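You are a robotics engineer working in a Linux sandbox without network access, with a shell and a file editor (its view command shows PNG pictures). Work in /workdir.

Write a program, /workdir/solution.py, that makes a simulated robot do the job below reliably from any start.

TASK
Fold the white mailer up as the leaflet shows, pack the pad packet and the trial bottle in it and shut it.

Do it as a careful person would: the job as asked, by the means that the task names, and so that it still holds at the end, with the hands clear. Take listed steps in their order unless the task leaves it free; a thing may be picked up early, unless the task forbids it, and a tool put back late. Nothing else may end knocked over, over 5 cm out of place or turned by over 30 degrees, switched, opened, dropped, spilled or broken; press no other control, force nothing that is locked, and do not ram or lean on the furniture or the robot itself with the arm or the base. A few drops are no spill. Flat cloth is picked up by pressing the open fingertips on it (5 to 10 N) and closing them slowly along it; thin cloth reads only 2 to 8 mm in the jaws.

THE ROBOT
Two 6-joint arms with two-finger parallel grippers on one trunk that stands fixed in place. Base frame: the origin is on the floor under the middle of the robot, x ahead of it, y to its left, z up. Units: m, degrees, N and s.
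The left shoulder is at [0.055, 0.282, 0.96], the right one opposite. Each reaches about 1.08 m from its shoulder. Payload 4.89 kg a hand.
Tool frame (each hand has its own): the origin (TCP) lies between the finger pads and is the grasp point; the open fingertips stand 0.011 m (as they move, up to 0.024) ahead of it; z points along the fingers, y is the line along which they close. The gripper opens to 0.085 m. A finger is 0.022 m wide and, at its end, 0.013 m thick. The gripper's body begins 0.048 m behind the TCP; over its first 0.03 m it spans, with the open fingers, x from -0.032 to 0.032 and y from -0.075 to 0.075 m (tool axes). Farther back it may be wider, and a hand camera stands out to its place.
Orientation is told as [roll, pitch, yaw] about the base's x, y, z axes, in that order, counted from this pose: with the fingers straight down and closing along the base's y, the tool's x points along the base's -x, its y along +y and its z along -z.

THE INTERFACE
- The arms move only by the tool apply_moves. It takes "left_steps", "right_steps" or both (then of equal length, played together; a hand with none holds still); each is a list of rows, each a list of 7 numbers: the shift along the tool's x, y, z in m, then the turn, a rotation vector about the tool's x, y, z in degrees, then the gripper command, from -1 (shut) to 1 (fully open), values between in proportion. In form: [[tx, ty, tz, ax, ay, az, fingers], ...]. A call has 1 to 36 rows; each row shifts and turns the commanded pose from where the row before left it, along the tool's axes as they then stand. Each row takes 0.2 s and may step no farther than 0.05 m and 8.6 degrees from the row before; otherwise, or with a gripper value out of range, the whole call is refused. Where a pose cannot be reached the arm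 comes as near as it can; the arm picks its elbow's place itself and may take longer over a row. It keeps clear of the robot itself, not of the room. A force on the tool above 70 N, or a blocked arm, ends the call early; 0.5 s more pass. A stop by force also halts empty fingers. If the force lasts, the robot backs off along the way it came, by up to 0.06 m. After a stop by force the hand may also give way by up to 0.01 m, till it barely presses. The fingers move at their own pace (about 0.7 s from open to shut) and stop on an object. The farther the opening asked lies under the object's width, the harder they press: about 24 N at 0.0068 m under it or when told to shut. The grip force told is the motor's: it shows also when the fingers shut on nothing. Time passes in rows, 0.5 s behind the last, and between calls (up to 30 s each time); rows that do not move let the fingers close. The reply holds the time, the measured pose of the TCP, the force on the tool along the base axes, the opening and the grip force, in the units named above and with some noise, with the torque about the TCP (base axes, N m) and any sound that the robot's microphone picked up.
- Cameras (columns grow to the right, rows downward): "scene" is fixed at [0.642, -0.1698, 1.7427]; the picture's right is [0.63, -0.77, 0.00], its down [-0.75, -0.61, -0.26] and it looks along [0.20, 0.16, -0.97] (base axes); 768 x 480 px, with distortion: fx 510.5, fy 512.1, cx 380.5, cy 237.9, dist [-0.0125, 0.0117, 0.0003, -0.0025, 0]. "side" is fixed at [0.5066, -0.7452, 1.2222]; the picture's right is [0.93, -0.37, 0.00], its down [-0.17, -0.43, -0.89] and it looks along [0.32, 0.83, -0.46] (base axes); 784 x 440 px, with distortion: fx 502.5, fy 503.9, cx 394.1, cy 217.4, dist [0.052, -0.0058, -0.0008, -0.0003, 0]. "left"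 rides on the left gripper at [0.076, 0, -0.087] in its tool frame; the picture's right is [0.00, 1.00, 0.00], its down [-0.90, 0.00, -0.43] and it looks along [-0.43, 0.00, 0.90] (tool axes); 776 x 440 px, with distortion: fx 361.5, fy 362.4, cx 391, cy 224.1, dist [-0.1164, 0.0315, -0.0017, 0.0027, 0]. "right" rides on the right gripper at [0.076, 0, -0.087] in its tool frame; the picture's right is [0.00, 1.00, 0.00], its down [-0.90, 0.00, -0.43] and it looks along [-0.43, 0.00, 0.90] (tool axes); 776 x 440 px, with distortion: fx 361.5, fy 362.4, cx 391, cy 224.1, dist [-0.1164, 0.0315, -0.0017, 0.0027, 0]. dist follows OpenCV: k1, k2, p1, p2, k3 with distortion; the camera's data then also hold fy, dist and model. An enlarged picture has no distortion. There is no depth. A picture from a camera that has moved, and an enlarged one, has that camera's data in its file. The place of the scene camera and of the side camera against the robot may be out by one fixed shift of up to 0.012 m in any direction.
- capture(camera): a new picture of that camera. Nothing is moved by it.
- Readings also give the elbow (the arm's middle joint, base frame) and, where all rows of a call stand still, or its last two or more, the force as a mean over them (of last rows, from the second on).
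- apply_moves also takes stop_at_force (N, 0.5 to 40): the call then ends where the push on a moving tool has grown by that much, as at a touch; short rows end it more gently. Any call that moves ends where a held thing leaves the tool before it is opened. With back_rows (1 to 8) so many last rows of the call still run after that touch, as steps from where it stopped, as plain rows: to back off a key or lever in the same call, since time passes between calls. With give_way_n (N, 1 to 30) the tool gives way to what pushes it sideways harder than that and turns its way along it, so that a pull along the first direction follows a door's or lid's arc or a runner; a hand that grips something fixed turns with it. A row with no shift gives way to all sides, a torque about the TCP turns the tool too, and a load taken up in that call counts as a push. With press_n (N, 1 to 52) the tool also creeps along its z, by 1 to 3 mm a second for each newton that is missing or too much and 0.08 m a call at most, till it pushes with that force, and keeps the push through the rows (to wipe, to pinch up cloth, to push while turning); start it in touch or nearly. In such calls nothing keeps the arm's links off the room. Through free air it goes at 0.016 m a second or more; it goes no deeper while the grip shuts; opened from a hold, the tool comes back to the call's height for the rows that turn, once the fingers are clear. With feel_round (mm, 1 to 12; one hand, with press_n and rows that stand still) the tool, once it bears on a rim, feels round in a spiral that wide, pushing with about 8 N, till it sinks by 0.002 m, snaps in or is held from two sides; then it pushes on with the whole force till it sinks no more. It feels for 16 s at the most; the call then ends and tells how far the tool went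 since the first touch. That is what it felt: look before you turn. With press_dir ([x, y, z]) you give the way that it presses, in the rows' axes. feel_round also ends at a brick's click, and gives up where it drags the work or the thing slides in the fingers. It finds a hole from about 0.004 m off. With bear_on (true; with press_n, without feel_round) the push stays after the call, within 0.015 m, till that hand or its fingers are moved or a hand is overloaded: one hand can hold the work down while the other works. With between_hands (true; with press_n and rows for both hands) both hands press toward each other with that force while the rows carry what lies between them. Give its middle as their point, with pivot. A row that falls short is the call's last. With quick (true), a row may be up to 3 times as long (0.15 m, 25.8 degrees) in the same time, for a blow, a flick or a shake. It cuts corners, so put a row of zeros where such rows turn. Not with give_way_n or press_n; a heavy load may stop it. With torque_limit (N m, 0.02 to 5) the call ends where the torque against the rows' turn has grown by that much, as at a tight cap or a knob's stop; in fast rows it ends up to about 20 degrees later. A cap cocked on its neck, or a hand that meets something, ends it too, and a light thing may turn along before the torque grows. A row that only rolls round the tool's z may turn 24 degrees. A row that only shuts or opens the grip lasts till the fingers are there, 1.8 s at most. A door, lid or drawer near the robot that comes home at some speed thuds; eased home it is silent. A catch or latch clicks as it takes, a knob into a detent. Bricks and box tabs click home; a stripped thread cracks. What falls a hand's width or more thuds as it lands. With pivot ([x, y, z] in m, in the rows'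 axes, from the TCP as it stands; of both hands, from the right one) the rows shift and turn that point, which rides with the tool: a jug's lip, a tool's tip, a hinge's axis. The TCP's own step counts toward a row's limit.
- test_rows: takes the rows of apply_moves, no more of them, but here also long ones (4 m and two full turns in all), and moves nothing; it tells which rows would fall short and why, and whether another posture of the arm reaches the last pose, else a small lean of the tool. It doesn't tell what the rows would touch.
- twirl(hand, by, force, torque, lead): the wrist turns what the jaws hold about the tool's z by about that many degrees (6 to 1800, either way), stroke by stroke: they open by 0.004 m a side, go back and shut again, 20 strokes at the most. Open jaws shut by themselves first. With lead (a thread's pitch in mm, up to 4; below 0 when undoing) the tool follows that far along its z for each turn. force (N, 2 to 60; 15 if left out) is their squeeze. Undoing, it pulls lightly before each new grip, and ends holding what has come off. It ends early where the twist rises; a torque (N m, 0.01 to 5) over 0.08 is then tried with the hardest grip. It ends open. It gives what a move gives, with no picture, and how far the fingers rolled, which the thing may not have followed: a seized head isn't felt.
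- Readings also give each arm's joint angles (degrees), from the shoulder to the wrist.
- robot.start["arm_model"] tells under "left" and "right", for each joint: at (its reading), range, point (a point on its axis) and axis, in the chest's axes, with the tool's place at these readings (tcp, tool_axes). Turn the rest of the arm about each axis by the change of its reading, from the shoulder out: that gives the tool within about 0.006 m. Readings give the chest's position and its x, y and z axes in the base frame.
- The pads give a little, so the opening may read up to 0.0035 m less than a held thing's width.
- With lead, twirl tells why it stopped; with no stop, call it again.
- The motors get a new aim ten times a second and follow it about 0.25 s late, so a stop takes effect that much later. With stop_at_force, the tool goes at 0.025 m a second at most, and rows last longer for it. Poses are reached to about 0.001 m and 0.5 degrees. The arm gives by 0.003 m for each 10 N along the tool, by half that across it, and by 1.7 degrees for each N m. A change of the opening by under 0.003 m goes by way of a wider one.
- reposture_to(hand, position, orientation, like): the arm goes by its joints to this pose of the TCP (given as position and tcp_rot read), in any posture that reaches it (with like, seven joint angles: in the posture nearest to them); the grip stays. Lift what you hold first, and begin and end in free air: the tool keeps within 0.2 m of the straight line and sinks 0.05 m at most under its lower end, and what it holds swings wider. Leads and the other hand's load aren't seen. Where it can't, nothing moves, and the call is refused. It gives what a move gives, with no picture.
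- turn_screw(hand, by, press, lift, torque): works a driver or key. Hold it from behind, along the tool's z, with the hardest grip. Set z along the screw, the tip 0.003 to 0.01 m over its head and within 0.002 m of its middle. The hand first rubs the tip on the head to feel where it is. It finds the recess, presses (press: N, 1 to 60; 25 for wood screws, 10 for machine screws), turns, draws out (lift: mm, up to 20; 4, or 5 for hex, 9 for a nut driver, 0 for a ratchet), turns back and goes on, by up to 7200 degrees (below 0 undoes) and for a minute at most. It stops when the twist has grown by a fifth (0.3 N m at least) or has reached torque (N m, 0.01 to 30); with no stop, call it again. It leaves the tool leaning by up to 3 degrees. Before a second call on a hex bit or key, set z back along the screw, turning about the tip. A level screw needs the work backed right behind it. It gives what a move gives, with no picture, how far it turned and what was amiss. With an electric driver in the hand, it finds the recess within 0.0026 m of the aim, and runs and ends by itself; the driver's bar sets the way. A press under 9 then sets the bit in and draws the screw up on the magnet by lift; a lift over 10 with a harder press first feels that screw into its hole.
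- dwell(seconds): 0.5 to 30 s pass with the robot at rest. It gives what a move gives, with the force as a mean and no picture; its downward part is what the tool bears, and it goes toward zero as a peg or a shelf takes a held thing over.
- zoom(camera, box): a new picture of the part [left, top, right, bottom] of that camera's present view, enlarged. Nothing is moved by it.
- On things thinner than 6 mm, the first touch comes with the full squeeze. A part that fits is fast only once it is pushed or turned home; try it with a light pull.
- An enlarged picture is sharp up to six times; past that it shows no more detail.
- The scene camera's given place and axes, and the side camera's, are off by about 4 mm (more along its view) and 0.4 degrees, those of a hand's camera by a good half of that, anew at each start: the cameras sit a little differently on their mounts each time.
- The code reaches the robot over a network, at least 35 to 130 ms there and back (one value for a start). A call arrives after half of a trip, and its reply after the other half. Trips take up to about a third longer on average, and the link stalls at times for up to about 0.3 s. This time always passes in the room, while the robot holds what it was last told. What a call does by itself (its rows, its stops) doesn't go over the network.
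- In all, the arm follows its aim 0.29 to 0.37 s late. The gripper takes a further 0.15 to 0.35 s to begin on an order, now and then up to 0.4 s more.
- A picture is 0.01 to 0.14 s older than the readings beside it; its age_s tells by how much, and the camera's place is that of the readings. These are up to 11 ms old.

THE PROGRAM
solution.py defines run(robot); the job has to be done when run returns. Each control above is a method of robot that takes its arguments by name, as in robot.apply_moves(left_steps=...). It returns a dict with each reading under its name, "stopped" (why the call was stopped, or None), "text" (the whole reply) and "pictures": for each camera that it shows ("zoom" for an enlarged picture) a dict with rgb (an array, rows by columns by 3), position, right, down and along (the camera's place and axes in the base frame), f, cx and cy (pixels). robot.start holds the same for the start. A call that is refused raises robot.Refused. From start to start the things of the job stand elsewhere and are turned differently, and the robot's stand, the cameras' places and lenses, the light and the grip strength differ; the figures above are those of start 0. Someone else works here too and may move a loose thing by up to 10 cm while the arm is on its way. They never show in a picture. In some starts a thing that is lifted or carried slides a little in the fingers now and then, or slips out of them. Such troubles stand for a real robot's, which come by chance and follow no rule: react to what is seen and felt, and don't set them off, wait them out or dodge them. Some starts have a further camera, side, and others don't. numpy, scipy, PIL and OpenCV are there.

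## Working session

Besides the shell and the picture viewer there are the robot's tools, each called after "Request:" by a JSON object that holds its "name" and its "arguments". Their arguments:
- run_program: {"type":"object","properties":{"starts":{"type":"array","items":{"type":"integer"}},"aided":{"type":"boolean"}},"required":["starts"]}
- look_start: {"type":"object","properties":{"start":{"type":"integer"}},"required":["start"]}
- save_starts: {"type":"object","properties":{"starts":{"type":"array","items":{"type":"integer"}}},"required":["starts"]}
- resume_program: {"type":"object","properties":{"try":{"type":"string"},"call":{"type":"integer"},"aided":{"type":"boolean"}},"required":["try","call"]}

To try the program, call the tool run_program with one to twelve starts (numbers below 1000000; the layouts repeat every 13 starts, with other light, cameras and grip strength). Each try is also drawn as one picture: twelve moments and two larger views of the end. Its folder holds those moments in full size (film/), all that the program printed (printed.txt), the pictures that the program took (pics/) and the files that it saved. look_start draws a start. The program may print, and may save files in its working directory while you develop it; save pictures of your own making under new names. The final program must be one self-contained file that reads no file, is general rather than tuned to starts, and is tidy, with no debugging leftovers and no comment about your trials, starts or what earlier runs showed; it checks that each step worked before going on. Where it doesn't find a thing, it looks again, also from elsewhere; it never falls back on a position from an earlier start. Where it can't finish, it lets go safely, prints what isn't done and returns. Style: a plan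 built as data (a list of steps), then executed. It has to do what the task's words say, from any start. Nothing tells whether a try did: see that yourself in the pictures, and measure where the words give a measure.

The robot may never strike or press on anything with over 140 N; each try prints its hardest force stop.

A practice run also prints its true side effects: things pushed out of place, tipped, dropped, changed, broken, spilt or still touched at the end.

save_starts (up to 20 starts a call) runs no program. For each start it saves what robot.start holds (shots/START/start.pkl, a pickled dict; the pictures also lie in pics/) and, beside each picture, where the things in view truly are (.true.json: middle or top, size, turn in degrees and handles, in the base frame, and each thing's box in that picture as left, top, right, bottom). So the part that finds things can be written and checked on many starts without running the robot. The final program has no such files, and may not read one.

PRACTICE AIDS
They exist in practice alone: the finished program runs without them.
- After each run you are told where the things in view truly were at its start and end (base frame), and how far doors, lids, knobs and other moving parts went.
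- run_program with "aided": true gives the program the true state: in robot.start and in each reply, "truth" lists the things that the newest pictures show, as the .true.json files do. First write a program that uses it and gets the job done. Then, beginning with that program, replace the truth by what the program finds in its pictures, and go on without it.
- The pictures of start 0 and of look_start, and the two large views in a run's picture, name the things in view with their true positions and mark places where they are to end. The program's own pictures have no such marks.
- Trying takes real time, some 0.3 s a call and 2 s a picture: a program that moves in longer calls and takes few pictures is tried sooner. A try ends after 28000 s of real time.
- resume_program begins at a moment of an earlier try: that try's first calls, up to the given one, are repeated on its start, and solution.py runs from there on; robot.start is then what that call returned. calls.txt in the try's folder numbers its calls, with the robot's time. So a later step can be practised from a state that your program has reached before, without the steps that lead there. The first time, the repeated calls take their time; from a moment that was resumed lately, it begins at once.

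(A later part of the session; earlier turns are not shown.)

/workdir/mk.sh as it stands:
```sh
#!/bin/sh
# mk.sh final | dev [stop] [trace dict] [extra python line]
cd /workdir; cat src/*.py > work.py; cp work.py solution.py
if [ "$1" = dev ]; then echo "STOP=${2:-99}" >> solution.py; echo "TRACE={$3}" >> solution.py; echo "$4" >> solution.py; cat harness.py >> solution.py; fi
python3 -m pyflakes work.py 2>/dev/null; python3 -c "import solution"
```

```bash
cd /workdir; cat src/a_base.py src/c_arms.py src/d_align.py
```

```text
"""Fold a mailer from its flat blank, pack two things in it and shut it.

Lengths are in mm and angles in degrees. Moves at the mailer are given in its own
frame: u to its right, v from the front wall toward the lid, z up from the table.
"""
import re
from collections import namedtuple
from itertools import chain

import cv2
import numpy as np
from scipy.spatial.transform import Rotation

SIDE = {"left": -1, "right": 1}
OTHER = {"left": "right", "right": "left"}
UP = np.array([0.0, 0.0, 1.0])


class Trouble(Exception):
    """A step did not come out as it should."""


# ---------------------------------------------------------------- geometry

def vec(*values):
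    return np.array(values, float)


def cos(angle):
    return np.cos(np.radians(angle))


def sin(angle):
    return np.sin(np.radians(angle))


def unit(vector):
    return np.asarray(vector, float) / np.linalg.norm(vector)


def turn(axis, angle):
    return Rotation.from_rotvec(unit(axis) * np.radians(angle)).as_matrix()


def wrap(angle):
    return (angle + 180) % 360 - 180


def span(first, last, step):
    """Evenly spaced values from first to last, at most step apart."""
    return np.linspace(first, last, int(np.ceil(abs(last - first) / step)) + 1)


def fingertip_lead(width):
    """How far the fingertips stand ahead of the TCP; the fingers swing on links."""
    return np.sqrt(57.5 ** 2 - (width / 2 - 5.7) ** 2) - 33


class Pose(namedtuple("Pose", "point axes width")):
    """A hand's TCP, its tool axes (columns) and its opening."""

    def moved(self, shift):
        return self._replace(point=self.point + shift)

    def raised(self, height):
        return self.moved(UP * height)

    def backed(self, distance):
        return self.moved(-self.axes[:, 2] * distance)

    def opened(self, width):
        return self._replace(width=width)

    def swung(self, pivot, rotation):
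        return Pose(pivot + rotation @ (self.point - pivot), rotation @ self.axes, self.width)


class Frame:
    """A frame placed in the base frame; it lies level until it is swung."""

    def __init__(self, x, y, z, yaw):
        self.origin, self.yaw, self.axes = vec(x, y, z), yaw, turn(UP, yaw)

    def swung(self, pivot, rotation):
        frame = Frame(*(pivot + rotation @ (self.origin - pivot)), self.yaw)
        frame.axes = rotation @ self.axes
        return frame

    def point(self, local):
        return self.origin + np.asarray(local, float) @ self.axes.T

    def local(self, point):
        return (point - self.origin) @ self.axes

    def way(self, *local):
        return self.axes @ vec(*local)

    def carried(self, pose, place):
        """Where a pose comes to lie when this frame is taken to another place."""
        return Pose(place.point(self.local(pose.point)), place.axes @ self.axes.T @ pose.axes, pose.width)

    def pose(self, tip, along=(0, 0, -1), camera=(0, -1, 0), width=0, offset=(0, 0, 0)):
        """The pose with the fingertips' middle (plus offset, in tool axes) at tip."""
        z = unit(along)
        y = unit(np.cross(z, camera))
        axes = self.axes @ np.column_stack([np.cross(y, z), y, z])
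        return Pose(self.point(tip) - axes @ (UP * fingertip_lead(width) + offset), axes, width)


# ---------------------------------------------------------------- the mailer

CARD = 1.5
HALF_WIDTH, HALF_DEPTH, WALL_HEIGHT, LID_DEPTH = 85.5, 53.5, 63.9, 104.8
FRONT_HALF, LID_HALF = 83.4, 77.5
BALANCE_POINT = vec(0, 56, 0)
GOODS = {"pad packet": (80, 55), "trial bottle": (95, 46)}
GOODS_HEIGHT = 20
GRIP_HEIGHT, GRIP_OFFSET = 10.5, 14

Panel = namedtuple("Panel", "parent hinge axis outline")


def oblong(u0, u1, v0, v1):
    return [(u0, v0), (u1, v0), (u1, v1), (u0, v1)]


def arc(u, v, radius, first, last):
    return [(u + radius * cos(a), v + radius * sin(a)) for a in span(first, last, 22.5)]


def blank_panels():
    """The panels of the flat blank, each after the one it hangs on."""
    ear = [(83.4, 55), (129, 55), (133, 59), (133, 100), (108, 113.7), (83.4, 115.5)]
    wing = [(77.5, 120), (88, 121.5), (98, 126), (108, 133), (121, 147), (133.3, 163),
            (133.3, 197.5), (77.5, 217)]
    inner = [(154.8, 51.5), (216.5, 48.2), (216.5, 38), (217.9, 37.9), (217.9, 19.1), (216.5, 19)]
    front = [(83.4, -117.2), (83.4, -53.5), (-83.4, -53.5), (-83.4, -117.2)] + arc(0, -117.2, 10.5, 180, 0)
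    flap = [(-73.3, 222.2), (73.3, 222.2)] + arc(51.3, 258.5, 22, 0, 90) + arc(-51.3, 258.5, 22, 90, 180)
    panels = {
        "base": Panel(None, None, None, oblong(-85.5, 85.5, -53.5, 53.5)),
        "front wall": Panel("base", (0, -53.5, 0), (-1, 0, 0), front),
        "back wall": Panel("base", (0, 53.5, 0), (1, 0, 0), oblong(-83.4, 83.4, 53.5, 117.4)),
        "lid": Panel("back wall", (0, 117.4, 0), (1, 0, 0), oblong(-77.5, 77.5, 117.4, 222.2)),
        "flap": Panel("lid", (0, 222.2, 0), (1, 0, 0), flap),
    }
    for side, s in SIDE.items():
        for name, parent, outline in (
                ("front ear", "front wall", [(u, -v) for u, v in ear]),
                ("back ear", "back wall", ear),
                ("wing", "lid", wing),
                ("outer wall", "base", oblong(85.5, 149.9, -54.3, 54.3)),
                ("wall top", f"{side} outer wall", oblong(149.9, 154.8, -52, 52)),
                ("inner wall", f"{side} wall top", inner + [(u, -v) for u, v in inner[::-1]])):
            panels[f"{side} {name}"] = Panel(
                parent, (s * outline[0][0], 0, 0), (0, -s, 0), [(s * u, v) for u, v in outline])
    return panels


def rim_of(outline, spacing=4):
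    """Points along an outline, and the outward normal at each."""
    corners = np.array([(u, v, 0.0) for u, v in outline])
    if cv2.contourArea(corners[:, :2].astype(np.float32), True) < 0:
        corners = corners[::-1]
    points, normals = [], []
    for a, b in zip(corners, np.roll(corners, -1, 0)):
        count = int(np.ceil(np.linalg.norm(b - a) / spacing))
        points += [a + (b - a) * (i + 0.5) / count for i in range(count)]
        normals += [unit(np.cross(b - a, UP))] * count
    return np.array(points), np.array(normals)


PANELS = blank_panels()
RIMS = {name: rim_of(panel.outline) for name, panel in PANELS.items()}


def frame_of(state):
    return Frame(state["x"], state["y"], state["z"], state["yaw"])


def shift_between(a, b):
    """How far a side wall's crease lies apart in two states, at most."""
    creases = [(-HALF_WIDTH, 0, 0), (HALF_WIDTH, 0, 0)]
    return np.linalg.norm(frame_of(a).point(creases) - frame_of(b).point(creases), axis=1).max()


def place_panels(state):
    """Each panel's (rotation, shift) for a state: the mailer's place and its hinge angles."""
    frame = frame_of(state)
    placed = {"base": (frame.axes, frame.point(UP * CARD / 2))}
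    for name, panel in PANELS.items():
        if panel.parent:
            axes, shift = placed[panel.parent]
            if state.get(name):
                fold = turn(panel.axis, state[name])
                axes, shift = axes @ fold, shift + axes @ (panel.hinge - fold @ panel.hinge)
            placed[name] = axes, shift
    return placed


# ---------------------------------------------------------------- the arms

FINGERS_DOWN = np.diag([-1.0, 1.0, -1.0])
FULL_OPENING = 85
ROWS_PER_CALL = 36
UPRIGHT_REACH = 885
STIFFNESS = 2.7  # N per mm that an arm gives


def untwisted(along):
    """The tool axes that result from leaning the fingers from straight down to this direction."""
    lean = np.arccos(np.clip(-along[2], -1, 1))
    return Rotation.from_rotvec(np.cross(-UP, along) / np.sinc(lean / np.pi)).as_matrix() @ FINGERS_DOWN


def twist_of(hand, axes):
    """The tool's twist about its fingers, counted within the range of the last joint."""
    x, y, _ = untwisted(axes[:, 2]).T @ axes[:, 0]
    middle = -35 * SIDE[hand]
    return middle + wrap(np.degrees(np.arctan2(y, x)) - middle)


def rotation_between(a, b):
    return np.degrees(Rotation.from_matrix(a.T @ b).as_rotvec())


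def between(hand, a, b, step, bend):
    """Poses from a to b, at most step and bend apart."""
    count = max(1, int(np.ceil(np.linalg.norm(b.point - a.point) / step)))
    twists = twist_of(hand, a.axes), twist_of(hand, b.axes)
    while True:
        shares = np.linspace(0, 1, count + 1)
        axes = [untwisted(unit((1 - k) * a.axes[:, 2] + k * b.axes[:, 2]))
                @ turn(UP, np.interp(k, (0, 1), twists)) for k in shares]
        widest = max(np.linalg.norm(rotation_between(*pair)) for pair in zip(axes, axes[1:]))
        if widest <= bend:
            return [Pose(a.point + k * (b.point - a.point), r, b.width) for k, r in zip(shares, axes)][1:]
        count = int(np.ceil(count * widest / bend))


def from_shoulder(hand, points):
    """The level way to points from the axis of that arm's first joint."""
    return (points - vec(60, -420 * SIDE[hand], 0)) * (1, 1, 0)


def reach_of(hand, points):
    return np.linalg.norm(from_shoulder(hand, points), axis=-1)


def way_down(hand, point):
    """The fingers' direction at a point on the table: straight down, or leaning out where that is too far."""
    lean = np.clip((reach_of(hand, point) - UPRIGHT_REACH) / 4.5, 0, 30)
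    return sin(lean) * unit(from_shoulder(hand, point)) - cos(lean) * UP


class Arms:
    """Moves the hands through poses and keeps the latest readings."""

    def __init__(self, robot):
        self.robot, self.reading, self.heard = robot, robot.start, ""
        self.aim = {hand: self.measured(hand) for hand in SIDE}
        self.aim_weight = dict.fromkeys(SIDE, 50)

    def measured(self, hand):
        turned = Rotation.from_euler("xyz", self.reading[f"{hand}_tcp_rot"], degrees=True)
        return Pose(vec(*self.reading[f"{hand}_position"]) * 1000, turned.as_matrix() @ FINGERS_DOWN,
                    self.width(hand))

    def width(self, hand):
        return self.reading[f"{hand}_width"] * 1000

    def force(self, hand):
        return vec(*self.reading[f"{hand}_ft_force"])

    def wait(self, seconds):
        self.reading = self.robot.dwell(seconds=seconds)

    def capture(self, *cameras):
        return [Picture(camera, self.robot.capture(camera=camera)["pictures"][camera]) for camera in cameras]

    def move(self, hand, *poses, **options):
        return self.together({hand: poses}, **options)

    def together(self, routes, step=45, bend=8, **options):
        """Move each hand through its poses, all at once. Tell whether a touch ended the move."""
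        paths = {}
        for hand, poses in routes.items():
            paths[hand] = [self.aim[hand]]
            for pose in poses:
                paths[hand] += between(hand, paths[hand][-1], pose, step, bend)
        length = max(map(len, paths.values()), default=0)
        paths = {hand: path[1:] + path[-1:] * (length - len(path)) for hand, path in paths.items()}
        for first in range(0, length - 1, ROWS_PER_CALL):
            stop = self.send({hand: path[first:first + ROWS_PER_CALL] for hand, path in paths.items()}, options)
            if stop and "held thing" in stop:
                row = first + int(re.search(r"row (\d+)", stop).group(1)) - 1
                return self.together({hand: path[row:] for hand, path in paths.items()}, step, bend, **options)
            if stop and "stop_at_force" not in options:
                raise Trouble(f"a move was stopped: {stop}")
            if stop:
                return True
        return False

    def send(self, paths, options):
        """One call of apply_moves; gives the reason if it was stopped."""
        rows = {f"{hand}_steps": [
            [*map(float, (b.point - a.point) @ a.axes / 1000), *map(float, rotation_between(a.axes, b.axes)),
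             float(np.clip(2 * b.width / FULL_OPENING - 1, -1, 1))]
            for a, b in zip([self.aim[hand]] + path, path)] for hand, path in paths.items()}
        self.reading = reply = self.robot.apply_moves(**rows, **options)
        self.heard += reply.get("heard") or ""
        short = any("out of reach" in key for key in reply)
        for hand, path in paths.items():
            self.track(hand, path[-1], short or reply["stopped"] or "press_n" in options)
        if short:
            raise Trouble("a pose is out of reach")
        return reply["stopped"]

    def track(self, hand, aim, interrupted):
        """Keep up with the commanded pose. After an interruption it is averaged anew from readings."""
        if interrupted:
            self.aim_weight[hand] = 0
        if interrupted or np.linalg.norm(self.force(hand)) < 2.5:
            self.aim_weight[hand] += 1
            measured, gain = self.measured(hand), 1 / self.aim_weight[hand]
            nudge = Rotation.from_rotvec(np.radians(rotation_between(aim.axes, measured.axes)) * gain)
            aim = Pose(aim.point + (measured.point - aim.point) * gain, aim.axes @ nudge.as_matrix(), aim.width)
        self.aim[hand] = aim

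    def grip(self, hand, width):
        """Set the opening and let the fingers get there."""
        self.move(hand, *[self.aim[hand].opened(width)] * 3)
        return self.width(hand)


# ---------------------------------------------------------------- laying the blank ready

WORK_DEPTH = 64


def pressing_spots():
    """Points (u, v, 0) well inside the blank."""
    card = np.zeros((600, 600), np.uint8)
    for panel in PANELS.values():
        cv2.fillPoly(card, [np.round(np.array(panel.outline)[:, ::-1] + 300).astype(np.int32)], 1)
    room = cv2.distanceTransform(cv2.morphologyEx(card, cv2.MORPH_CLOSE, np.ones((3, 3))), cv2.DIST_L2, 5)
    return np.array([(u, v, 0) for u in range(-175, 176, 25) for v in range(-80, 246, 25)
                     if room[u + 300, v + 300] > 28])


def plan_drag(blank, bench, obstacles, farthest):
    """Plan one drag of the blank toward the bench's frame, by a fingertip of each hand pressed on it.

    Gives the two fingertips' paths as complex numbers in the bench's frame, or None.
    """
    def flat(points):
        local = bench.local(points)
        return local[..., 0] + 1j * local[..., 1]

    def reachable(hand, points):
        reach = reach_of(hand, bench.point(np.stack([points.real, points.imag, 0 * points.real], -1)))
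        return ((reach < farthest) & (points.imag > 25 - WORK_DEPTH)).all(0)

    middle = flat(blank.point(BALANCE_POINT))
    spots = flat(blank.point(pressing_spots())) - middle
    rim = flat(blank.point(np.concatenate([points[::4] for points, _ in RIMS.values()]))) - middle
    whole_turn, whole_shift = wrap(bench.yaw - blank.yaw), BALANCE_POINT[1] * 1j - middle
    turns = {np.clip(whole_turn, -limit, limit) for limit in (90, 75, 60, 45, 30, 15, 0)}
    choices = [(angle, whole_shift * share) for angle in turns for share in (1, 0.6, 0.3, 0)]
    for angle, shift in sorted(choices, key=lambda choice: -2 * abs(choice[0]) - abs(choice[1]))[:-1]:
        shares = np.linspace(0, 1, 2 + int(abs(angle) / 6 + abs(shift) / 25))[:, None]
        spin, place = np.exp(1j * np.radians(angle) * shares), middle + shift * shares
        swept, paths = place + spin * rim, place + spin * spots
        gaps = [abs(swept - flat(obstacle)).min(1) for obstacle in obstacles] + [490 - WORK_DEPTH - swept.imag.max(1)]
        if any(gap.min() < min(70, gap[0] - 1) for gap in gaps):
            continue
        left, right = paths[:, reachable("left", paths), None], paths[:, None, reachable("right", paths)]
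        slant = abs(np.angle(right - left, deg=True)).max(0)
        apart = abs(right - left)[0]
        cost = abs((left + right)[0] / 2 - middle) + abs(apart - 230) / 2 + slant
        cost[(slant > 48) | (apart < 200)] = np.inf
        if np.isfinite(cost).any():
            i, j = np.unravel_index(cost.argmin(), cost.shape)
            return left[:, i, 0], right[:, 0, j]
    return None
```

```bash
cd /workdir; sed -n 1,400p src/f_job.py
```

```text
# ---------------------------------------------------------------- the job

PLACE_SPREAD = {"x": 12, "y": 12, "yaw": 4}
MOUNT_SPREAD = {(camera, i): (shift if i < 3 else tilt) for i in range(6)
                for camera, shift, tilt in (("scene", 8, 0.4), ("left", 3, 0.25), ("right", 3, 0.25))}
ROUGH_SPREAD = {**PLACE_SPREAD, **MOUNT_SPREAD, "z": 10}
TIPPED = 16
TIPPING_DEPTH, FARTHEST = 12, 765


def require(condition, complaint):
    if not condition:
        raise Trouble(complaint)


class Job:
    """The steps of the job. The state holds what is known of the mailer and the cameras."""

    def __init__(self, robot):
        self.arms = Arms(robot)
        self.state = {"x": 0, "y": 0, "z": TABLE_GUESS, "yaw": 0}
        self.bench = None
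        self.holder = None
        self.goods = {}

    @property
    def box(self):
        return frame_of(self.state)

    @property
    def edge(self):
        return self.bench.point((0, -WORK_DEPTH, 0))

    @property
    def standing_depth(self):
        """How far from the edge the box is to stand: well on the table, and where the arms reach round it."""
        return np.clip(FARTHEST - self.edge[0], 76, 95)

    # Looking

    def overview(self, x=480):
        """Draw both hands back out of the scene camera's view, and take pictures."""
        room = Frame(x, 0, self.state["z"], -90)
        self.arms.together({hand: [self.aloft(hand), room.pose((s * 420, 0, 320), width=FULL_OPENING)]
                            for hand, s in SIDE.items()})
        return self.arms.capture("scene", *SIDE)

    def aloft(self, hand, pose=None):
        """A pose (else the hand's own) lifted above all that stands on the table, and kept in reach."""
        pose = pose or self.arms.aim[hand]
        out = from_shoulder(hand, pose.point)
        pose = pose.moved(-unit(out) * max(0, np.linalg.norm(out) - 835))
        return pose.raised(max(0, self.state["z"] + 255 - pose.point[2]))

    def locate(self, pictures, spread, yaws):
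        """Update the mailer's place from pictures, also trying other places in case it has moved.
        Once it has walls, some are in shade or hidden by a hand, and less of its outline shows."""
        guesses = [{**self.state, name: self.state[name] + change}
                   for name in spread if name in PANELS for change in (10, -10)]
        if self.holder:
            sure, enough = 0.55, 0.25
            places = ({**self.state, "y": self.state["y"] + slide} for slide in (-15, 15, -35, 35))
        else:
            sure, enough = (0.6, 0.28) if self.state.get("front wall") else (0.75, 0.5)
            places = (search_mailer(picture, self.state, yaws) for picture in pictures)
        state, fit = fit_mailer(pictures, self.state, spread)
        guesses = chain(guesses, places)
        while fit < sure and (guess := next(guesses, None)):
            other, other_fit = fit_mailer(pictures, guess, spread, (16, 12, 8, 5, 2.5, 1.5))
            if other_fit > fit + 0.05:
                state, fit = other, other_fit
        if fit >= enough:
            self.state = state
        return fit >= enough

    def look(self, *hands, hinges=(), v=0, spread=PLACE_SPREAD):
        """Find the mailer anew with the scene camera and these hands' cameras; gives the pictures."""
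        spread = {**spread, **{name: 8 for name in hinges}}
        if self.holder:
            self.follow_pinch()
            spread.update({"x": 0.2, "yaw": 1})
        for v in (v, -70 - v):
            self.arms.together({hand: [watch_pose(self.box if self.state.get("front wall") else self.bench, hand, v)]
                                for hand in hands})
            pictures = self.arms.capture("scene", *hands)
            if self.locate(pictures, spread, self.state["yaw"] + span(-60, 60, 3)):
                return pictures
        raise Trouble("the mailer is not seen in the shape it should have")

    def lies_still(self, hand, hinges=()):
        """Look whether the mailer is still in its place; if not, take note of the new one."""
        before = self.state
        self.look(hand, hinges=hinges)
        if shift_between(before, self.state) < 7:
            self.state = before
        return self.state is before

    def follow_pinch(self):
        """Bring the mailer's place in line with the hand that holds its front wall."""
        pinch = self.arms.measured(self.holder)
        shift = self.box.way(0, self.box.local(pinch.point + pinch.axes[:, 2] * fingertip_lead(0))[1] + HALF_DEPTH, 0)
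        self.state["x"] += shift[0]
        self.state["y"] += shift[1]

    def survey(self):
        """Find the blank and the table's edge."""
        for x in (480, 600):
            pictures = self.overview(x)
            if self.locate(pictures, ROUGH_SPREAD, span(-180, 177, 3)):
                if self.find_bench(pictures):
                    return
        raise Trouble("the blank or the table's edge is not seen")

    def find_bench(self, pictures):
        """Set the frame in which the blank is to lie, with its front wall out over the table's edge."""
        edge = find_edge(pictures, self.state)
        if edge:
            self.bench = Frame(edge[0] + WORK_DEPTH, 0, self.state["z"], edge[1] - 90)
        return bool(edge)

    def calibrate(self):
        """Feel the table's height, then fit the cameras' mounting errors to several views of the blank.
        That counts only if the blank has lain still meanwhile."""
        arms = self.arms
        views = [lambda hand: self.bench.pose((SIDE[hand] * 160, 20, 130), width=FULL_OPENING),
                 lambda hand: self.bench.pose((SIDE[hand] * 330, -80, 320), width=FULL_OPENING),
                 lambda hand: watch_pose(self.bench, hand, 60)]
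        for _ in range(3):
            self.look(*SIDE, spread=ROUGH_SPREAD)
            self.feel_table()
            before, pictures = self.state, []
            for view in views:
                arms.together({hand: [view(hand)] for hand in SIDE})
                pictures += arms.capture(*SIDE) + (arms.capture("scene") if view is views[1] else [])
            self.state = {key: value for key, value in before.items() if key not in MOUNT_SPREAD}
            if self.locate(pictures, {**PLACE_SPREAD, **MOUNT_SPREAD}, [self.state["yaw"]]):
                latest = fit_mailer(pictures[-2:], self.state, PLACE_SPREAD)[0]
                if shift_between(before, self.state) < 8 and shift_between(latest, self.state) < 3:
                    require(self.find_bench(pictures[-2:]) or self.find_bench(pictures), "the table's edge is lost")
                    return
            self.state = before
        raise Trouble("the views of the blank do not agree")

    def feel_table(self):
        """Set the table's height by a light touch on the blank."""
        arms = self.arms
        hand = "left" if self.bench.local(self.box.point(BALANCE_POINT))[0] < 0 else "right"
        spots = [spot for spot in self.box.point(pressing_spots()) if self.bench.local(spot)[1] > 50 - WORK_DEPTH]
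        spot = min(spots, key=lambda spot: reach_of(hand, spot))
        touch = self.bench.pose(self.bench.local(spot), camera=outward(hand))
        arms.move(hand, touch.raised(60), touch.raised(12))
        for _ in range(4):
            arms.move(hand, *[arms.aim[hand]] * 12, press_n=5)
            if arms.force(hand)[2] > 2:
                self.state["z"] += (arms.measured(hand).point - touch.point)[2] - CARD
                arms.move(hand, touch.raised(130))
                return
        raise Trouble("the table is not felt under the blank")

    # The things to be packed

    def find(self, name):
        """Look for a thing on the table, from other places too if need be; gives the pictures that show it."""
        for x in (480, 600):
            pictures = self.overview(x)
            for picture in pictures:
                seen = find_goods(picture, self.state)
                if name in seen:
                    self.goods[name] = seen[name]
                    return pictures
        return None

    def hand_for(self, name):
        return "left" if self.goods[name].origin[1] > self.box.origin[1] else "right"

    def is_far(self, name):
        return reach_of(self.hand_for(name), self.goods[name].origin) > UPRIGHT_REACH

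    def pick(self, name):
        """Grasp a thing across its middle and lift it; gives the hand and the pose it grasped in.
        The fingers open only a little wider than the thing: then their tips stand below its top
        before they close, and feel it if it has moved."""
        arms, opening = self.arms, GOODS[name][1] + 15
        for _ in range(6):
            hand, thing = self.hand_for(name), self.goods[name]
            grasp = self.grasp_pose(name)
            arms.move(hand, self.aloft(hand), self.aloft(hand, grasp).opened(FULL_OPENING),
                      grasp.raised(60).opened(FULL_OPENING))
            seen = find_goods(arms.capture(hand)[0], self.state)
            if name not in seen:
                require(self.find(name), f"the {name} is not seen")
                continue
            self.goods[name] = seen[name]
            if np.linalg.norm(seen[name].origin - thing.origin) > 20:
                continue
            grasp = self.grasp_pose(name)
            arms.move(hand, grasp.raised(20).opened(opening), step=15)
            blocked = arms.move(hand, grasp.opened(opening), step=3, stop_at_force=5)
            if not blocked and arms.force(hand)[2] < 4:
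                arms.grip(hand, 0)
                arms.move(hand, grasp.raised(25).opened(0))
                if self.holds(hand, name):
                    return hand, grasp
                self.lower(hand, grasp)
                arms.grip(hand, opening)
        raise Trouble(f"the {name} is not grasped")

    def grasp_pose(self, name):
        """Across a thing, toward the end that will lie at the front: that keeps the hand off the lid."""
        thing = self.goods[name]
        camera = min((1, 0, 0), (-1, 0, 0), key=lambda end: thing.way(*end)[0])
        tip = UP * GRIP_HEIGHT + vec(*camera) * GRIP_OFFSET
        return thing.pose(tip, way_down(self.hand_for(name), thing.origin) @ thing.axes, camera, GOODS[name][1])

    def holds(self, hand, name):
        return abs(self.arms.width(hand) - GOODS[name][1]) < 5

    def lower(self, hand, pose):
        """Lower a held thing to the pose or until it touches; gives how far above the pose it ends."""
        self.arms.move(hand, pose.raised(-1).opened(0), step=5, stop_at_force=5)
        return self.arms.measured(hand).point[2] - pose.point[2]

    def release(self, hand, name):
        self.arms.grip(hand, GOODS[name][1] + 6)
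        self.arms.move(hand, self.arms.aim[hand].raised(110), step=25)

    def in_the_way(self, name):
        place = self.goods[name].origin
        return (abs(self.bench.local(place)[0]) < 340 or self.is_far(name)
                or np.linalg.norm(place - self.box.point(BALANCE_POINT)) < 320)

    def put_aside(self, name):
        """Move a thing to a free spot at the side if it is in the way of the blank or hard to reach."""
        for _ in range(5):
            pictures = self.find(name)
            require(pictures, f"the {name} is not seen")
            if not self.in_the_way(name):
                return
            spot = self.free_spot(name, pictures)
            hand, grasp = self.pick(name)
            thing = self.goods[name]
            spot = Frame(*spot, thing.yaw + wrap(2 * (self.bench.yaw + 90 - thing.yaw)) / 2)
            pose = thing.carried(grasp, spot).opened(0)
            self.arms.move(hand, grasp.raised(35).opened(0), pose.raised(35), step=30)
            self.lower(hand, pose)
            self.release(hand, name)
        raise Trouble(f"the {name} is still in the way")

    def free_spot(self, name, pictures):
        """The nearest spot of bare table on the thing's side that is out of the way and easy to reach."""
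        hand, place = self.hand_for(name), self.goods[name].origin
        bare = np.max([picture.from_above(picture.brown, self.state["z"], self.state) for picture in pictures], 0)
        cv2.circle(bare, tuple(int(i) for i in (place[:2] - MAP_CORNER)[::-1] / MAP_CELL), 70 // MAP_CELL, 1, -1)
        room = cv2.distanceTransform((cv2.medianBlur(bare, 5) > 0.5).astype(np.uint8), cv2.DIST_L2, 5) * MAP_CELL
        spots = [self.bench.point((SIDE[hand] * u, v, 0)) for u in range(380, 660, 20) for v in range(20, 260, 20)]
        spots = [spot for spot in spots if room[tuple(((spot[:2] - MAP_CORNER) / MAP_CELL).astype(int))] > 75
                 and reach_of(hand, spot) < 860 and np.linalg.norm(spot - self.box.point(BALANCE_POINT)) > 345]
        require(spots, f"there is no free spot for the {name}")
        return min(spots, key=lambda spot: np.linalg.norm(spot - place))

    def filled_halves(self):
        """The halves of the open box in which something lies, each named by the hand on its side."""
        _, *pictures = self.look(*SIDE, hinges=["back wall"])
        return [OTHER[picture.camera] for picture in pictures
                if detail_inside(picture, self.state, OTHER[picture.camera]) > 0.05]

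    def pack(self, name):
        """Carry a thing into the open box until it is seen there, or has gone from the table into it."""
        before = filled = self.filled_halves()
        laid = False
        for attempt in range(6):
            seen = self.find(name)
            if laid and not seen:
                return
            if not seen or np.linalg.norm(self.goods[name].origin - self.box.origin) < 210:
                if not self.clear_from_box(name):
                    require(attempt and filled, f"the {name} is not seen")
                    return
            elif self.is_far(name):
                self.put_aside(name)
            laid = self.carry_in(name, filled)
            filled = self.filled_halves()
            if len(filled) > len(before):
                return
        raise Trouble(f"the {name} does not go into the box")

    def clear_from_box(self, name):
        """Draw the box away from a thing that may lie close by it, put the thing aside and bring the box
        back. Tell whether the thing was there."""
        hand = OTHER[self.hand_for(name)]
        self.shift_box(hand, SIDE[hand] * 110)
        seen = self.find(name)
        if seen:
            self.put_aside(name)
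        self.shift_box(hand, 0)
        return bool(seen)

    def carry_in(self, name, filled):
        """Lay a thing from front to back in a free half of the box, and tell whether that went well.
        If it has slid in the fingers or catches, put it back on the table."""
        arms, width = self.arms, GOODS[name][1]
        hand, grasp = self.pick(name)
        s, slide = SIDE[OTHER[hand] if filled == [hand] else hand], 0

        def over_box(height, ahead=0, aside=0):
            tip = (s * (61 - width / 2), 1.5 - GRIP_OFFSET + slide, CARD + GRIP_HEIGHT + width / 2 * sin(9))
            pose = self.box.pose(tip, (s * sin(9), 0, -cos(9)), width=width).opened(0)
            return pose.moved(self.box.way(SIDE[hand] * aside, -ahead, height))

        arms.move(hand, grasp.raised(30).opened(0), over_box(30, 20, 220), step=30)
        self.lies_still(OTHER[hand], ["back wall"])
        slide = self.slide_in_hand(hand, name)
        if slide is not None:
            way_in = [over_box(76, 20, 190), over_box(76, 20), over_box(76)]
            arms.move(hand, *way_in, step=30)
            if self.holds(hand, name) and self.lower(hand, over_box(0)) < GOODS_HEIGHT + 5:
                self.release(hand, name)
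                return True
            arms.move(hand, *way_in[::-1], step=30)
        if self.holds(hand, name):
            arms.move(hand, grasp.raised(45).opened(0), step=30)
            self.lower(hand, grasp)
        self.release(hand, name)
        return False

    def slide_in_hand(self, hand, name):
        """How far a held thing sits off its place toward the hand's camera; None if far off, tilted or lost."""
        near, far = held_ends(*self.arms.capture(hand), self.state, self.arms.measured(hand))
        slide = near + GRIP_OFFSET - GOODS[name][0] / 2
        if self.holds(hand, name) and abs(slide) < 8 and abs(near + far - GOODS[name][0]) < 9:
            return slide if abs(slide) > 2.5 else 0
        return None

    def shift_box(self, hand, u):
        """Slide the open box by a side wall until it stands square, that far along the table's edge."""
        self.steady_box(hand)
        place = Frame(*self.bench.point((u, self.standing_depth - WORK_DEPTH, 0)), self.bench.yaw)
        self.arms.move(hand, self.box.carried(self.arms.aim[hand], place), step=10, bend=3)
        self.state.update({"x": place.origin[0], "y": place.origin[1], "yaw": place.yaw})
        self.let_go(hand)

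    def centre_box(self):
        """Bring the box back if it no longer stands square and within reach of both hands."""
        for _ in range(3):
            self.look(*SIDE, hinges=["back wall"])
            u, v, _ = self.bench.local(self.box.origin)
            if (abs(u) < 35 and abs(v + WORK_DEPTH - self.standing_depth) < 15
                    and abs(wrap(self.box.yaw - self.bench.yaw)) < 7):
                return
            self.shift_box("left" if u < 0 else "right", 0)
        raise Trouble("the box does not come to stand square")

    # The blank

    def align(self):
        """Drag the blank until it lies square, with its front wall out over the table's edge."""
        arms, bench = self.arms, self.bench
        obstacles = [thing.origin for thing in self.goods.values()]

        def finger(hand, tip, line):
            tip = tip.real, tip.imag, -4
            camera = vec(line.real, line.imag, 0) * SIDE[hand]
            return bench.pose(tip, way_down(hand, bench.point(tip)) @ bench.axes, camera)

        for _ in range(12):
            self.look(*SIDE)
            u, v, _ = bench.local(self.box.origin)
            if abs(u) < 25 and abs(v) < 6 and abs(wrap(self.box.yaw - bench.yaw)) < 2.5:
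                return
            paths = (plan_drag(self.box, bench, obstacles, UPRIGHT_REACH)
                     or plan_drag(self.box, bench, obstacles, UPRIGHT_REACH + 70))
            require(paths, "the blank lies where it can't be dragged")
            poses = {hand: [finger(hand, tip, line) for tip, line in zip(path, paths[1] - paths[0])]
                     for hand, path in zip(SIDE, paths)}
            arms.together({hand: [poses[hand][0].raised(60), poses[hand][0].raised(10)] for hand in SIDE})
            arms.together({hand: poses[hand][:1] for hand in SIDE}, step=4)
            arms.together(poses, step=30)
            arms.together({hand: [poses[hand][-1].raised(60)] for hand in SIDE})
        raise Trouble("the blank does not come to lie square")

    def pinch_front_wall(self):
        """The right hand takes the flat front wall where it sticks out over the edge."""
        arms = self.arms
        for _ in range(3):
            self.align()
            pinch = front_wall_pose(self.box, "right", elevation=20).opened(56)
            ready = pinch.moved(self.box.way(0, -60, 0))
            arms.move("right", ready.raised(100), ready)
            arms.move("right", pinch, step=20)
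            self.state["front wall"] = 20
            if 0.8 < arms.grip("right", 0) < 4 and self.lies_still("left"):
                return
            self.state["front wall"] = 0
            arms.grip("right", 56)
            arms.move("right", ready, ready.raised(100))
        raise Trouble("the front wall is not grasped")

    def raise_walls(self):
        """Roll the base over onto the pinned lid and back. That creases the back wall, which then
        stands by itself, and leaves the front wall upright in the right hand."""
```

```bash
cd /workdir; sed -n 401,760p src/f_job.py; cat src/g_plan.py
```

```text
        arms, box = self.arms, self.box
        pin = box.pose((-64, 204, 4.5), (0.6, 0.38, -1), outward("left"), offset=(6, 0, -5))
        arms.move("left", pin.raised(60), pin.raised(8))
        arms.move("left", pin, step=4)
        over = [front_wall_pose(box, "right", roll, min(84, 20 + 0.75 * roll)) for roll in span(0, 135, 5.5)]
        arms.move("right", *over[:21])
        arms.move("left", pin.raised(30), pin.moved(box.way(-220, -5, 85)))
        arms.move("right", *over[21:], *[front_wall_pose(box, "right", roll, 84) for roll in span(135, 147, 2)])
        arms.wait(30)
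        arms.move("right", *[front_wall_pose(box, "right", roll, np.interp(roll, (0, 70, 120), (90, 50, 84)))
                             for roll in span(147, 0, 5)])
        self.rest_box("right")
        self.holder = "right"
        self.state.update({"front wall": 90, "back wall": 68})
        self.look("left", hinges=["back wall"])
        require(self.state["back wall"] > 50, "the back wall does not stand")

    def rest_box(self, hand):
        """Set the height of the hand on the front wall so that the base lies level, without being pressed."""
        arms = self.arms
        for _ in range(8):
            arms.wait(0.5)
            excess = arms.force(hand)[2] - 2
            if abs(excess) < 1:
                break
            arms.move(hand, arms.aim[hand].raised(np.clip(excess / STIFFNESS, -1, 4)))
        arms.move(hand, arms.aim[hand].raised(1.5))
        self.check_pinch(hand)

    def check_pinch(self, hand):
        require(0.8 < self.arms.width(hand) < 4, "the front wall has slipped out of the fingers")

    def stays_folded(self, hand, folded, sprung, v=0):
        """Look (from that far behind the middle) whether hinges stand as folded rather than as sprung back."""
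        self.state.update(folded)
        _, picture = self.look(hand, hinges=["back wall"], v=v)
        if paper_share(picture, self.state, sprung, self.edge[0]) < 0.5:
            return True
        self.state.update(sprung)
        return False

    def fold_back_ear(self, hand):
        """Sweep the ear far round, so that it springs back to square."""
        arms, s = self.arms, SIDE[hand]
        for _ in range(2):
            box = self.box
            behind = back_ear_pose(box, hand, 0).moved(box.way(0, 28, 0))
            beside = behind.moved(box.way(s * 40, 0, 0))
            arms.move(hand, beside.moved(box.way(s * 50, -40, 160)), beside.raised(100), beside, behind)
            arms.move(hand, *[back_ear_pose(box, hand, angle) for angle in span(0, 163, 10)], step=15)
            arms.move(hand, *[back_ear_pose(box, hand, angle) for angle in span(163, 70, 12)],
                      back_ear_pose(box, hand, 70).backed(60), step=20)
            arms.move(hand, standing_lid_pose(box, hand, 100, 185))
            if self.stays_folded(hand, {f"{hand} back ear": 84, "back wall": 80}, {f"{hand} back ear": 10}):
                return
        raise Trouble(f"the {hand} back ear does not stay folded")

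    def fold_front_ear(self, hand):
        """Sweep the ear far round, so that it springs back to square."""
        arms = self.arms
        for _ in range(2):
            box = self.box
            arms.move(hand, front_ear_pose(box, hand, -20).raised(110),
                      *[front_ear_pose(box, hand, angle) for angle in span(-20, 163, 12)])
            arms.move(hand, *[front_ear_pose(box, hand, angle) for angle in span(163, 110, 12)],
                      front_ear_pose(box, hand, 110).raised(90), step=20)
            arms.move(hand, arms.aim[hand].moved(box.way(SIDE[hand] * 110, 0, 40)))
            if self.stays_folded(hand, {f"{hand} front ear": 85}, {f"{hand} front ear": 10}):
                return
        raise Trouble(f"the {hand} front ear does not stay folded")

    def slide_box(self, hand, depth):
        """The hand that holds the front wall slides the box until its middle is that far from the edge."""
        shift = self.bench.way(0, depth - WORK_DEPTH - self.bench.local(self.box.origin)[1], 0)
        self.arms.move(hand, self.arms.aim[hand].moved(shift), step=6)
        self.check_pinch(hand)
        self.follow_pinch()

    def stand_box(self, hand):
        self.slide_box(hand, self.standing_depth)
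        self.let_go(hand)

    def fold_side(self, hand):
        """Fold and lock a side wall. The box is tipped forward over the table's edge meanwhile: the lid's
        weight then keeps the back wall upright, and the back ear low enough to fit under the wall's top."""
        arms, holder = self.arms, OTHER[hand]
        walls = [f"{hand} {name}" for name in ("outer wall", "wall top", "inner wall", "front ear", "back ear")]
        tipping = [turn(self.bench.way(1, 0, 0), angle) for angle in span(0, TIPPED, 2)]
        self.look(hand, hinges=["back wall"])
        for tries_left in (2, 1, 0):
            level = arms.aim[holder]
            arms.move(holder, *[level.swung(self.edge, rotation) for rotation in tipping])
            box = self.box.swung(self.edge, tipping[-1])
            self.nudge_lid(box, hand)
            self.raise_side(box, hand)
            clicked = self.lock_side(box, hand)
            arms.move(holder, *[level.swung(self.edge, rotation) for rotation in tipping[::-1]])
            self.check_pinch(holder)
            stands = self.stays_folded(hand, dict.fromkeys(walls, 90), dict(zip(walls, (50, 35, 60))))
            if stands and (clicked or not tries_left):
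                return
        raise Trouble(f"the {hand} side wall springs open")

    def nudge_lid(self, box, hand):
        """Push the standing lid forward, against the friction in the back wall's crease."""
        def finger(angle, u):
            return standing_lid_pose(box, hand, angle, u)

        self.arms.move(hand, finger(90, 200), finger(60, 185), finger(60, 120))
        self.arms.move(hand, finger(97, 120), step=15)
        self.arms.move(hand, finger(70, 120), finger(70, 200), step=20)
        self.state["back wall"] = 86

    def raise_side(self, box, hand):
        """Lift a side panel from under its corner, and catch it upright between the open fingers."""
        arms = self.arms

        def finger(*values):
            return inner_finger_pose(box, hand, *values)

        under = finger(245, -24, 48, 0, -47, 0.45)
        arms.move(hand, under.raised(150), under.raised(45))
        require(not arms.move(hand, under, step=6, stop_at_force=8), "the table's edge is in the way")
        arms.move(hand, finger(202, -24, 48, 0, -47, 0.45), step=20)
        arms.move(hand, finger(200, -10, 48, 0, -46, 0.45), finger(198, 16, 48, 0, -43, 0.3),
                  finger(194, 38, 48, 0, -28, 0.1), finger(182, 58, 45, 0), step=8)
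        arms.move(hand, *[finger(178 - 0.6 * w, 62 + 0.55 * w, 45 + w / 5.6, w) for w in span(0, 56, 7)], step=12)
        arms.move(hand, finger(115, 103, 55, 56), finger(85, 104, 55, 56),
                  outer_finger_pose(box, hand, 50, 55, 56), step=8)

    def lock_side(self, box, hand):
        """Fold the inner wall down over the ears, close the fingers on the double wall and drag it down.
        Tell whether its tabs clicked home."""
        arms = self.arms
        arms.heard = ""
        for values in ((56, 80, 48), (56, 63, 30), (58, 50, 12), (62, 42, 0)):
            arms.move(hand, astride_pose(box, hand, *values), step=5, bend=5)
        arms.move(hand, outer_finger_pose(box, hand, 42, 0, 30), outer_finger_pose(box, hand, 13, 0, 30), step=8)
        squeeze = outer_finger_pose(box, hand, 13, 0, RIDGE).opened(3)
        arms.move(hand, *[outer_finger_pose(box, hand, 13, 0, w) for w in (24, 20, 16, 13, 10)], *[squeeze] * 3)
        squeeze = squeeze.moved(box.way(arms.force(hand) @ box.way(1, 0, 0) / STIFFNESS, 0, 0))
        arms.move(hand, squeeze, squeeze.backed(-16), squeeze.backed(-9), step=2)
        self.let_go(hand)
        return "click" in arms.heard

    def hand_over(self, giver):
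        """The other hand takes over the front wall."""
        arms, taker = self.arms, OTHER[giver]
        pinch = front_wall_pose(self.box, taker, u=48).opened(30)
        arms.move(taker, pinch.backed(90).moved(self.box.way(SIDE[taker] * 80, 0, 40)), pinch.backed(70))
        arms.move(taker, pinch, step=20)
        arms.grip(taker, 0)
        self.check_pinch(taker)
        self.let_go(giver)
        self.holder = taker
        self.look(giver, hinges=["back wall"])

    def let_go(self, hand):
        """Open a pinch on a wall and draw the hand up and out to the side."""
        arms = self.arms
        arms.grip(hand, 30)
        if hand == self.holder:
            self.holder = None
        arms.move(hand, arms.aim[hand].backed(30), step=10)
        require(np.linalg.norm(arms.force(hand)) < 4, "the fingers are caught in the box")
        clear = arms.aim[hand].backed(50)
        arms.move(hand, clear, clear.moved(self.box.way(SIDE[hand] * 120, 0, 60)))

    # The lid

    def lid(self, angle=None):
        """The lid raised by that angle, or else standing in line with the back wall."""
        standing = 179 - self.state["back wall"]
        angle = standing if angle is None else angle
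        return Lid(self.box, angle, np.interp(angle, (55, standing), (89, self.state["back wall"])))

    def steady_box(self, hand):
        """Take hold of that hand's side wall."""
        arms, s = self.arms, SIDE[hand]
        for _ in range(3):
            self.look(*SIDE, hinges=["back wall"])
            hold = self.box.pose((s * 83, -22, 42), (0, sin(30), -cos(30)), width=RIDGE).opened(30)
            arms.move(hand, hold.backed(60).moved(self.box.way(s * 100, -20, 70)), hold.backed(45))
            if not arms.move(hand, hold, step=5, stop_at_force=6) and 4 < arms.grip(hand, 2) < 10:
                return
            self.let_go(hand)
        raise Trouble(f"the {hand} side wall is not grasped")

    def crease_wing(self, hand):
        """Sweep a wing of the standing lid round, so that it stays half folded."""
        arms, wing = self.arms, f"{hand} wing"
        for _ in range(2):
            self.look(hand, hinges=["back wall"])
            sweep = [self.lid().wing_pose(hand, fold) for fold in (*span(-25, 115, 10), *span(115, 55, 12))]
            arms.move(hand, sweep[0].backed(90))
            arms.move(hand, *sweep, sweep[-1].backed(90), step=20)
            if self.stays_folded(hand, {wing: 58}, {wing: 0}, -70):
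                return
        raise Trouble(f"the {wing} does not stay folded")

    def take_lid(self):
        """The right hand folds its wing flat and pinches it to the lid."""
        arms = self.arms
        for _ in range(3):
            lid = self.lid()
            ready = lid.pinch_pose("right", 36, 125, 90, 6)
            arms.move("right", ready.backed(60), ready)
            arms.move("right", lid.pinch_pose("right", 36, 70, 62, 3), lid.pinch_pose("right", 36), step=10)
            arms.move("right", *[lid.pinch_pose("right", width) for width in (30, 24, 18, 13, 9, 5.5)])
            if 3 < arms.grip("right", 0) < 8:
                return
            arms.grip("right", 36)
            arms.move("right", ready, ready.backed(60), step=15)
            self.look("right", hinges=["back wall"])
        raise Trouble("the lid and its right wing are not grasped")

    def swing_lid(self, first, last, left_pose=None):
        """The right hand swings the lid, while the left hand keeps its pose on it if it has one."""
        lids = [self.lid(angle) for angle in span(first, last, 3)]
        routes = {"right": [lid.pinch_pose("right").opened(0) for lid in lids]}
        if left_pose:
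            routes["left"] = [left_pose(lid) for lid in lids]
        self.arms.together(routes)
        require(3 < self.arms.width("right") < 8, "the lid has slipped out of the fingers")

    def stands_as(self, angle, folded, sprung):
        """Look from above, with the lid raised by angle, that a flap of it does not stand out as sprung."""
        self.arms.move("left", self.aloft("left"), self.box.pose((-45, 0, 255), camera=outward("left"), width=60))
        self.state.update({"lid": 180 - angle - self.state["back wall"], "right wing": 90, **folded})
        return paper_share(*self.arms.capture("left"), self.state, sprung, self.edge[0]) < 0.5

    def tuck_wings(self):
        """Hold the left wing folded in until the lowered lid has both wings inside the side walls."""
        arms, lid = self.arms, self.lid()
        sweep = [lid.wing_pose("left", fold, 30, 72) for fold in span(20, 100, 10)]
        for _ in range(3):
            arms.move("left", sweep[0].backed(70))
            arms.move("left", *sweep, step=20)
            self.swing_lid(lid.angle, LID_HALFWAY, lambda lid: lid.wing_pose("left", 100, 30, 72))
            arms.move("left", *[arms.aim["left"].backed(distance) for distance in (7, 14, 20, 80)])
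            if self.stands_as(LID_HALFWAY, {"left wing": 88}, {"left wing": 55}):
                return
            arms.move("left", watch_pose(self.box, "left"))
            self.swing_lid(LID_HALFWAY, lid.angle)
        raise Trouble("the left wing does not go in")

    def crease_flap(self):
        """Sweep the flap round, so that it stays half folded."""
        arms, lid = self.arms, self.lid(LID_HALFWAY)
        sweep = [lid.flap_pose("left", fold) for fold in (*span(-15, 118, 8), *span(118, 55, 12))]
        arms.move("left", sweep[0].raised(50))
        arms.move("left", *sweep, sweep[-1].raised(70), step=15)

    def release_lid(self):
        """Crease the lid's hinge so that it rests half open, and let go of it."""
        arms, lid = self.arms, self.lid(LID_RESTING)
        self.swing_lid(LID_HALFWAY, LID_AJAR)
        self.swing_lid(LID_AJAR, LID_RESTING)
        arms.move("right", *[lid.pinch_pose("right", width) for width in (9, 13, 18, 24, 30, 36, 36)])
        clear = lid.pinch_pose("right", 36, 125, 100)
        arms.move("right", lid.pinch_pose("right", 36, 85, 72), clear, clear.backed(60), step=12)
        self.state.update({"back wall": 89, "lid": 91 - LID_RESTING, "flap": 62})

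    def spread_wing(self):
        """Reach in under the lid and push the right wing, which the pinch has folded too far, out to its wall."""
        arms = self.arms
        self.see_lid()
        inside, spread = (self.box.pose((u, -22, 92), (sin(12), cos(12), -0.2), (-sin(20), 0, cos(20)))
                          for u in (35, 66))
        before = inside.backed(90)
        aside = before.moved(self.box.way(-170, 0, 110))
        arms.move("left", aside, before)
        arms.move("left", inside, step=20)
        arms.move("left", spread, step=5)
        arms.move("left", inside, before, step=20)
        arms.move("left", aside)

    def see_lid(self):
        """Find the box and its half open lid; gives the angle by which that is raised."""
        self.look(*SIDE, hinges=["lid", "flap"])
        require(35 < 91 - self.state["lid"] < 68, "the lid does not rest half open")
        require(self.state["flap"] > 25, "the flap does not stay folded")
        return 91 - self.state["lid"]

    def tuck_flap(self):
        """The right hand pinches the flap under and lowers the lid until it is inside the front wall.
        The left hand meanwhile keeps the box from sliding back."""
        arms = self.arms
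        for _ in range(3):
            angle = self.see_lid()
            backing = backing_pose(self.box, "left")
            behind = backing.moved(self.box.way(0, 10, 0))
            aside = behind.moved(self.box.way(-110, -15, 60))
            folds = span(self.state["flap"] - 12, FLAP_UNDER, 12)
            angles = np.interp(folds, (folds[0], 80), (angle + 2, min(angle, LID_HALFWAY)))
            pinch = [self.lid(angle).ridge_pose("right", fold) for angle, fold in zip(angles, folds)]
            arms.move("left", aside)
            arms.move("left", behind, step=20)
            arms.move("left", backing, step=5)
            arms.move("right", pinch[0].raised(50))
            arms.move("right", *[pose for pose in pinch for _ in range(2)], step=15)
            lids = [self.lid(angle) for angle in span(angles[-1], LID_AJAR, 3)]
            landed = arms.move("right", *[lid.ridge_pose("right", FLAP_UNDER) for lid in lids], stop_at_force=7)
            if not landed:
                arms.move("right", *[lids[-1].press_pose("right", width) for width in (38, 44, 50, 56, 62, 68, 68)])
            arms.move("left", behind, aside, watch_pose(self.box, "left"))
            self.state.update({"lid": 91 - LID_AJAR, "flap": 100})
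            if not landed and paper_share(*arms.capture("right"), self.state, {"flap": 60}, self.edge[0]) < 0.5:
                return
            clear = self.lid(65).press_pose("right")
            arms.move("right", clear, clear.backed(70), step=10)
            self.state.update({"lid": 91 - LID_HALFWAY, "flap": 65})
        raise Trouble("the flap does not go in")

    def press_lid(self):
        """Press the lid down until it stays shut."""
        arms = self.arms
        for first in (LID_AJAR, LID_HALFWAY, LID_HALFWAY):
            presses = [self.lid(angle).press_pose("right") for angle in span(first, -2, 3)]
            arms.move("right", presses[0])
            arms.move("right", *presses, stop_at_force=12)
            arms.move("right", arms.aim["right"].backed(120), step=20)
            if self.is_shut():
                return
        raise Trouble("the lid does not stay down")

    def is_shut(self):
        """Look that the lid lies down and that none of its flaps stands out."""
        self.state.update({"back wall": 90, "lid": 90, "flap": 90})
        _, *pictures = self.look(*SIDE)
        return all(paper_share(picture, self.state, sprung, self.edge[0]) < 0.5 for picture in pictures
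                   for sprung in ({"lid": 70}, {"flap": 30}, {f"{picture.camera} wing": 0}))

    def withdraw(self):
        self.overview()

    def give_up(self):
        """Put down whatever is held, and take the hands away."""
        arms, holder = self.arms, self.holder
        for hand in SIDE:
            if hand != holder:
                if arms.aim[hand].width == 0 and arms.width(hand) > 30:
                    self.lower(hand, arms.aim[hand].raised(self.state["z"] - arms.aim[hand].point[2]))
                arms.grip(hand, min(arms.width(hand) + 15, FULL_OPENING))
                arms.move(hand, arms.aim[hand].backed(80), step=15)
        if holder:
            arms.move(holder, front_wall_pose(self.box, holder).raised(2), step=6, bend=2)
            self.stand_box(holder)
        self.withdraw()


# ---------------------------------------------------------------- the plan

PLAN = [
    ("find the blank and the table's edge", Job.survey),
    ("calibrate the cameras", Job.calibrate),
    *[(f"put the {name} out of the way", Job.put_aside, name) for name in GOODS],
    ("lay the blank ready and grasp its front wall", Job.pinch_front_wall),
    ("raise the front and back walls", Job.raise_walls),
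    ("fold the left back ear in", Job.fold_back_ear, "left"),
    ("fold the left front ear in", Job.fold_front_ear, "left"),
    ("draw the box to the table's edge", Job.slide_box, "right", TIPPING_DEPTH),
    ("fold and lock the left side wall", Job.fold_side, "left"),
    ("change hands", Job.hand_over, "right"),
    ("fold the right back ear in", Job.fold_back_ear, "right"),
    ("fold the right front ear in", Job.fold_front_ear, "right"),
    ("fold and lock the right side wall", Job.fold_side, "right"),
    ("stand the box on the table", Job.stand_box, "left"),
    *[(f"pack the {name}", Job.pack, name) for name in GOODS],
    ("stand the box square", Job.centre_box),
    ("steady the box at the right", Job.steady_box, "right"),
    ("crease the left wing", Job.crease_wing, "left"),
    ("let go of the right wall", Job.let_go, "right"),
    ("steady the box at the left", Job.steady_box, "left"),
    ("crease the right wing", Job.crease_wing, "right"),
    ("take hold of the lid", Job.take_lid),
    ("let go of the left wall", Job.let_go, "left"),
    ("tuck the wings in", Job.tuck_wings),
    ("crease the flap", Job.crease_flap),
    ("let go of the lid", Job.release_lid),
    ("set the right wing square", Job.spread_wing),
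    ("tuck the flap in", Job.tuck_flap),
    ("press the lid shut", Job.press_lid),
    ("take the hands away", Job.withdraw),
]


def run(robot):
    job = Job(robot)
    for number, (task, step, *arguments) in enumerate(PLAN):
        try:
            step(job, *arguments)
        except (Trouble, robot.Refused) as trouble:
            print(f"Could not {task}: {trouble}.")
            print("Not done:", "; ".join(entry[0] for entry in PLAN[number:]))
            try:
                job.give_up()
            except (Trouble, robot.Refused) as trouble:
                print(f"Could not take the hands away: {trouble}.")
            return
    print("The mailer is folded, packed and shut.")
```

```bash
cd /workdir; ./mk.sh final; cmp solution.py work.py && echo same; cp solution.py solution_v70.py; cp -r src src_v70; grep -n "open(\|truth\|import " solution.py
```

```text
same
6:import re
7:from collections import namedtuple
8:from itertools import chain
10:import cv2
11:import numpy as np
12:from scipy.spatial.transform import Rotation
```

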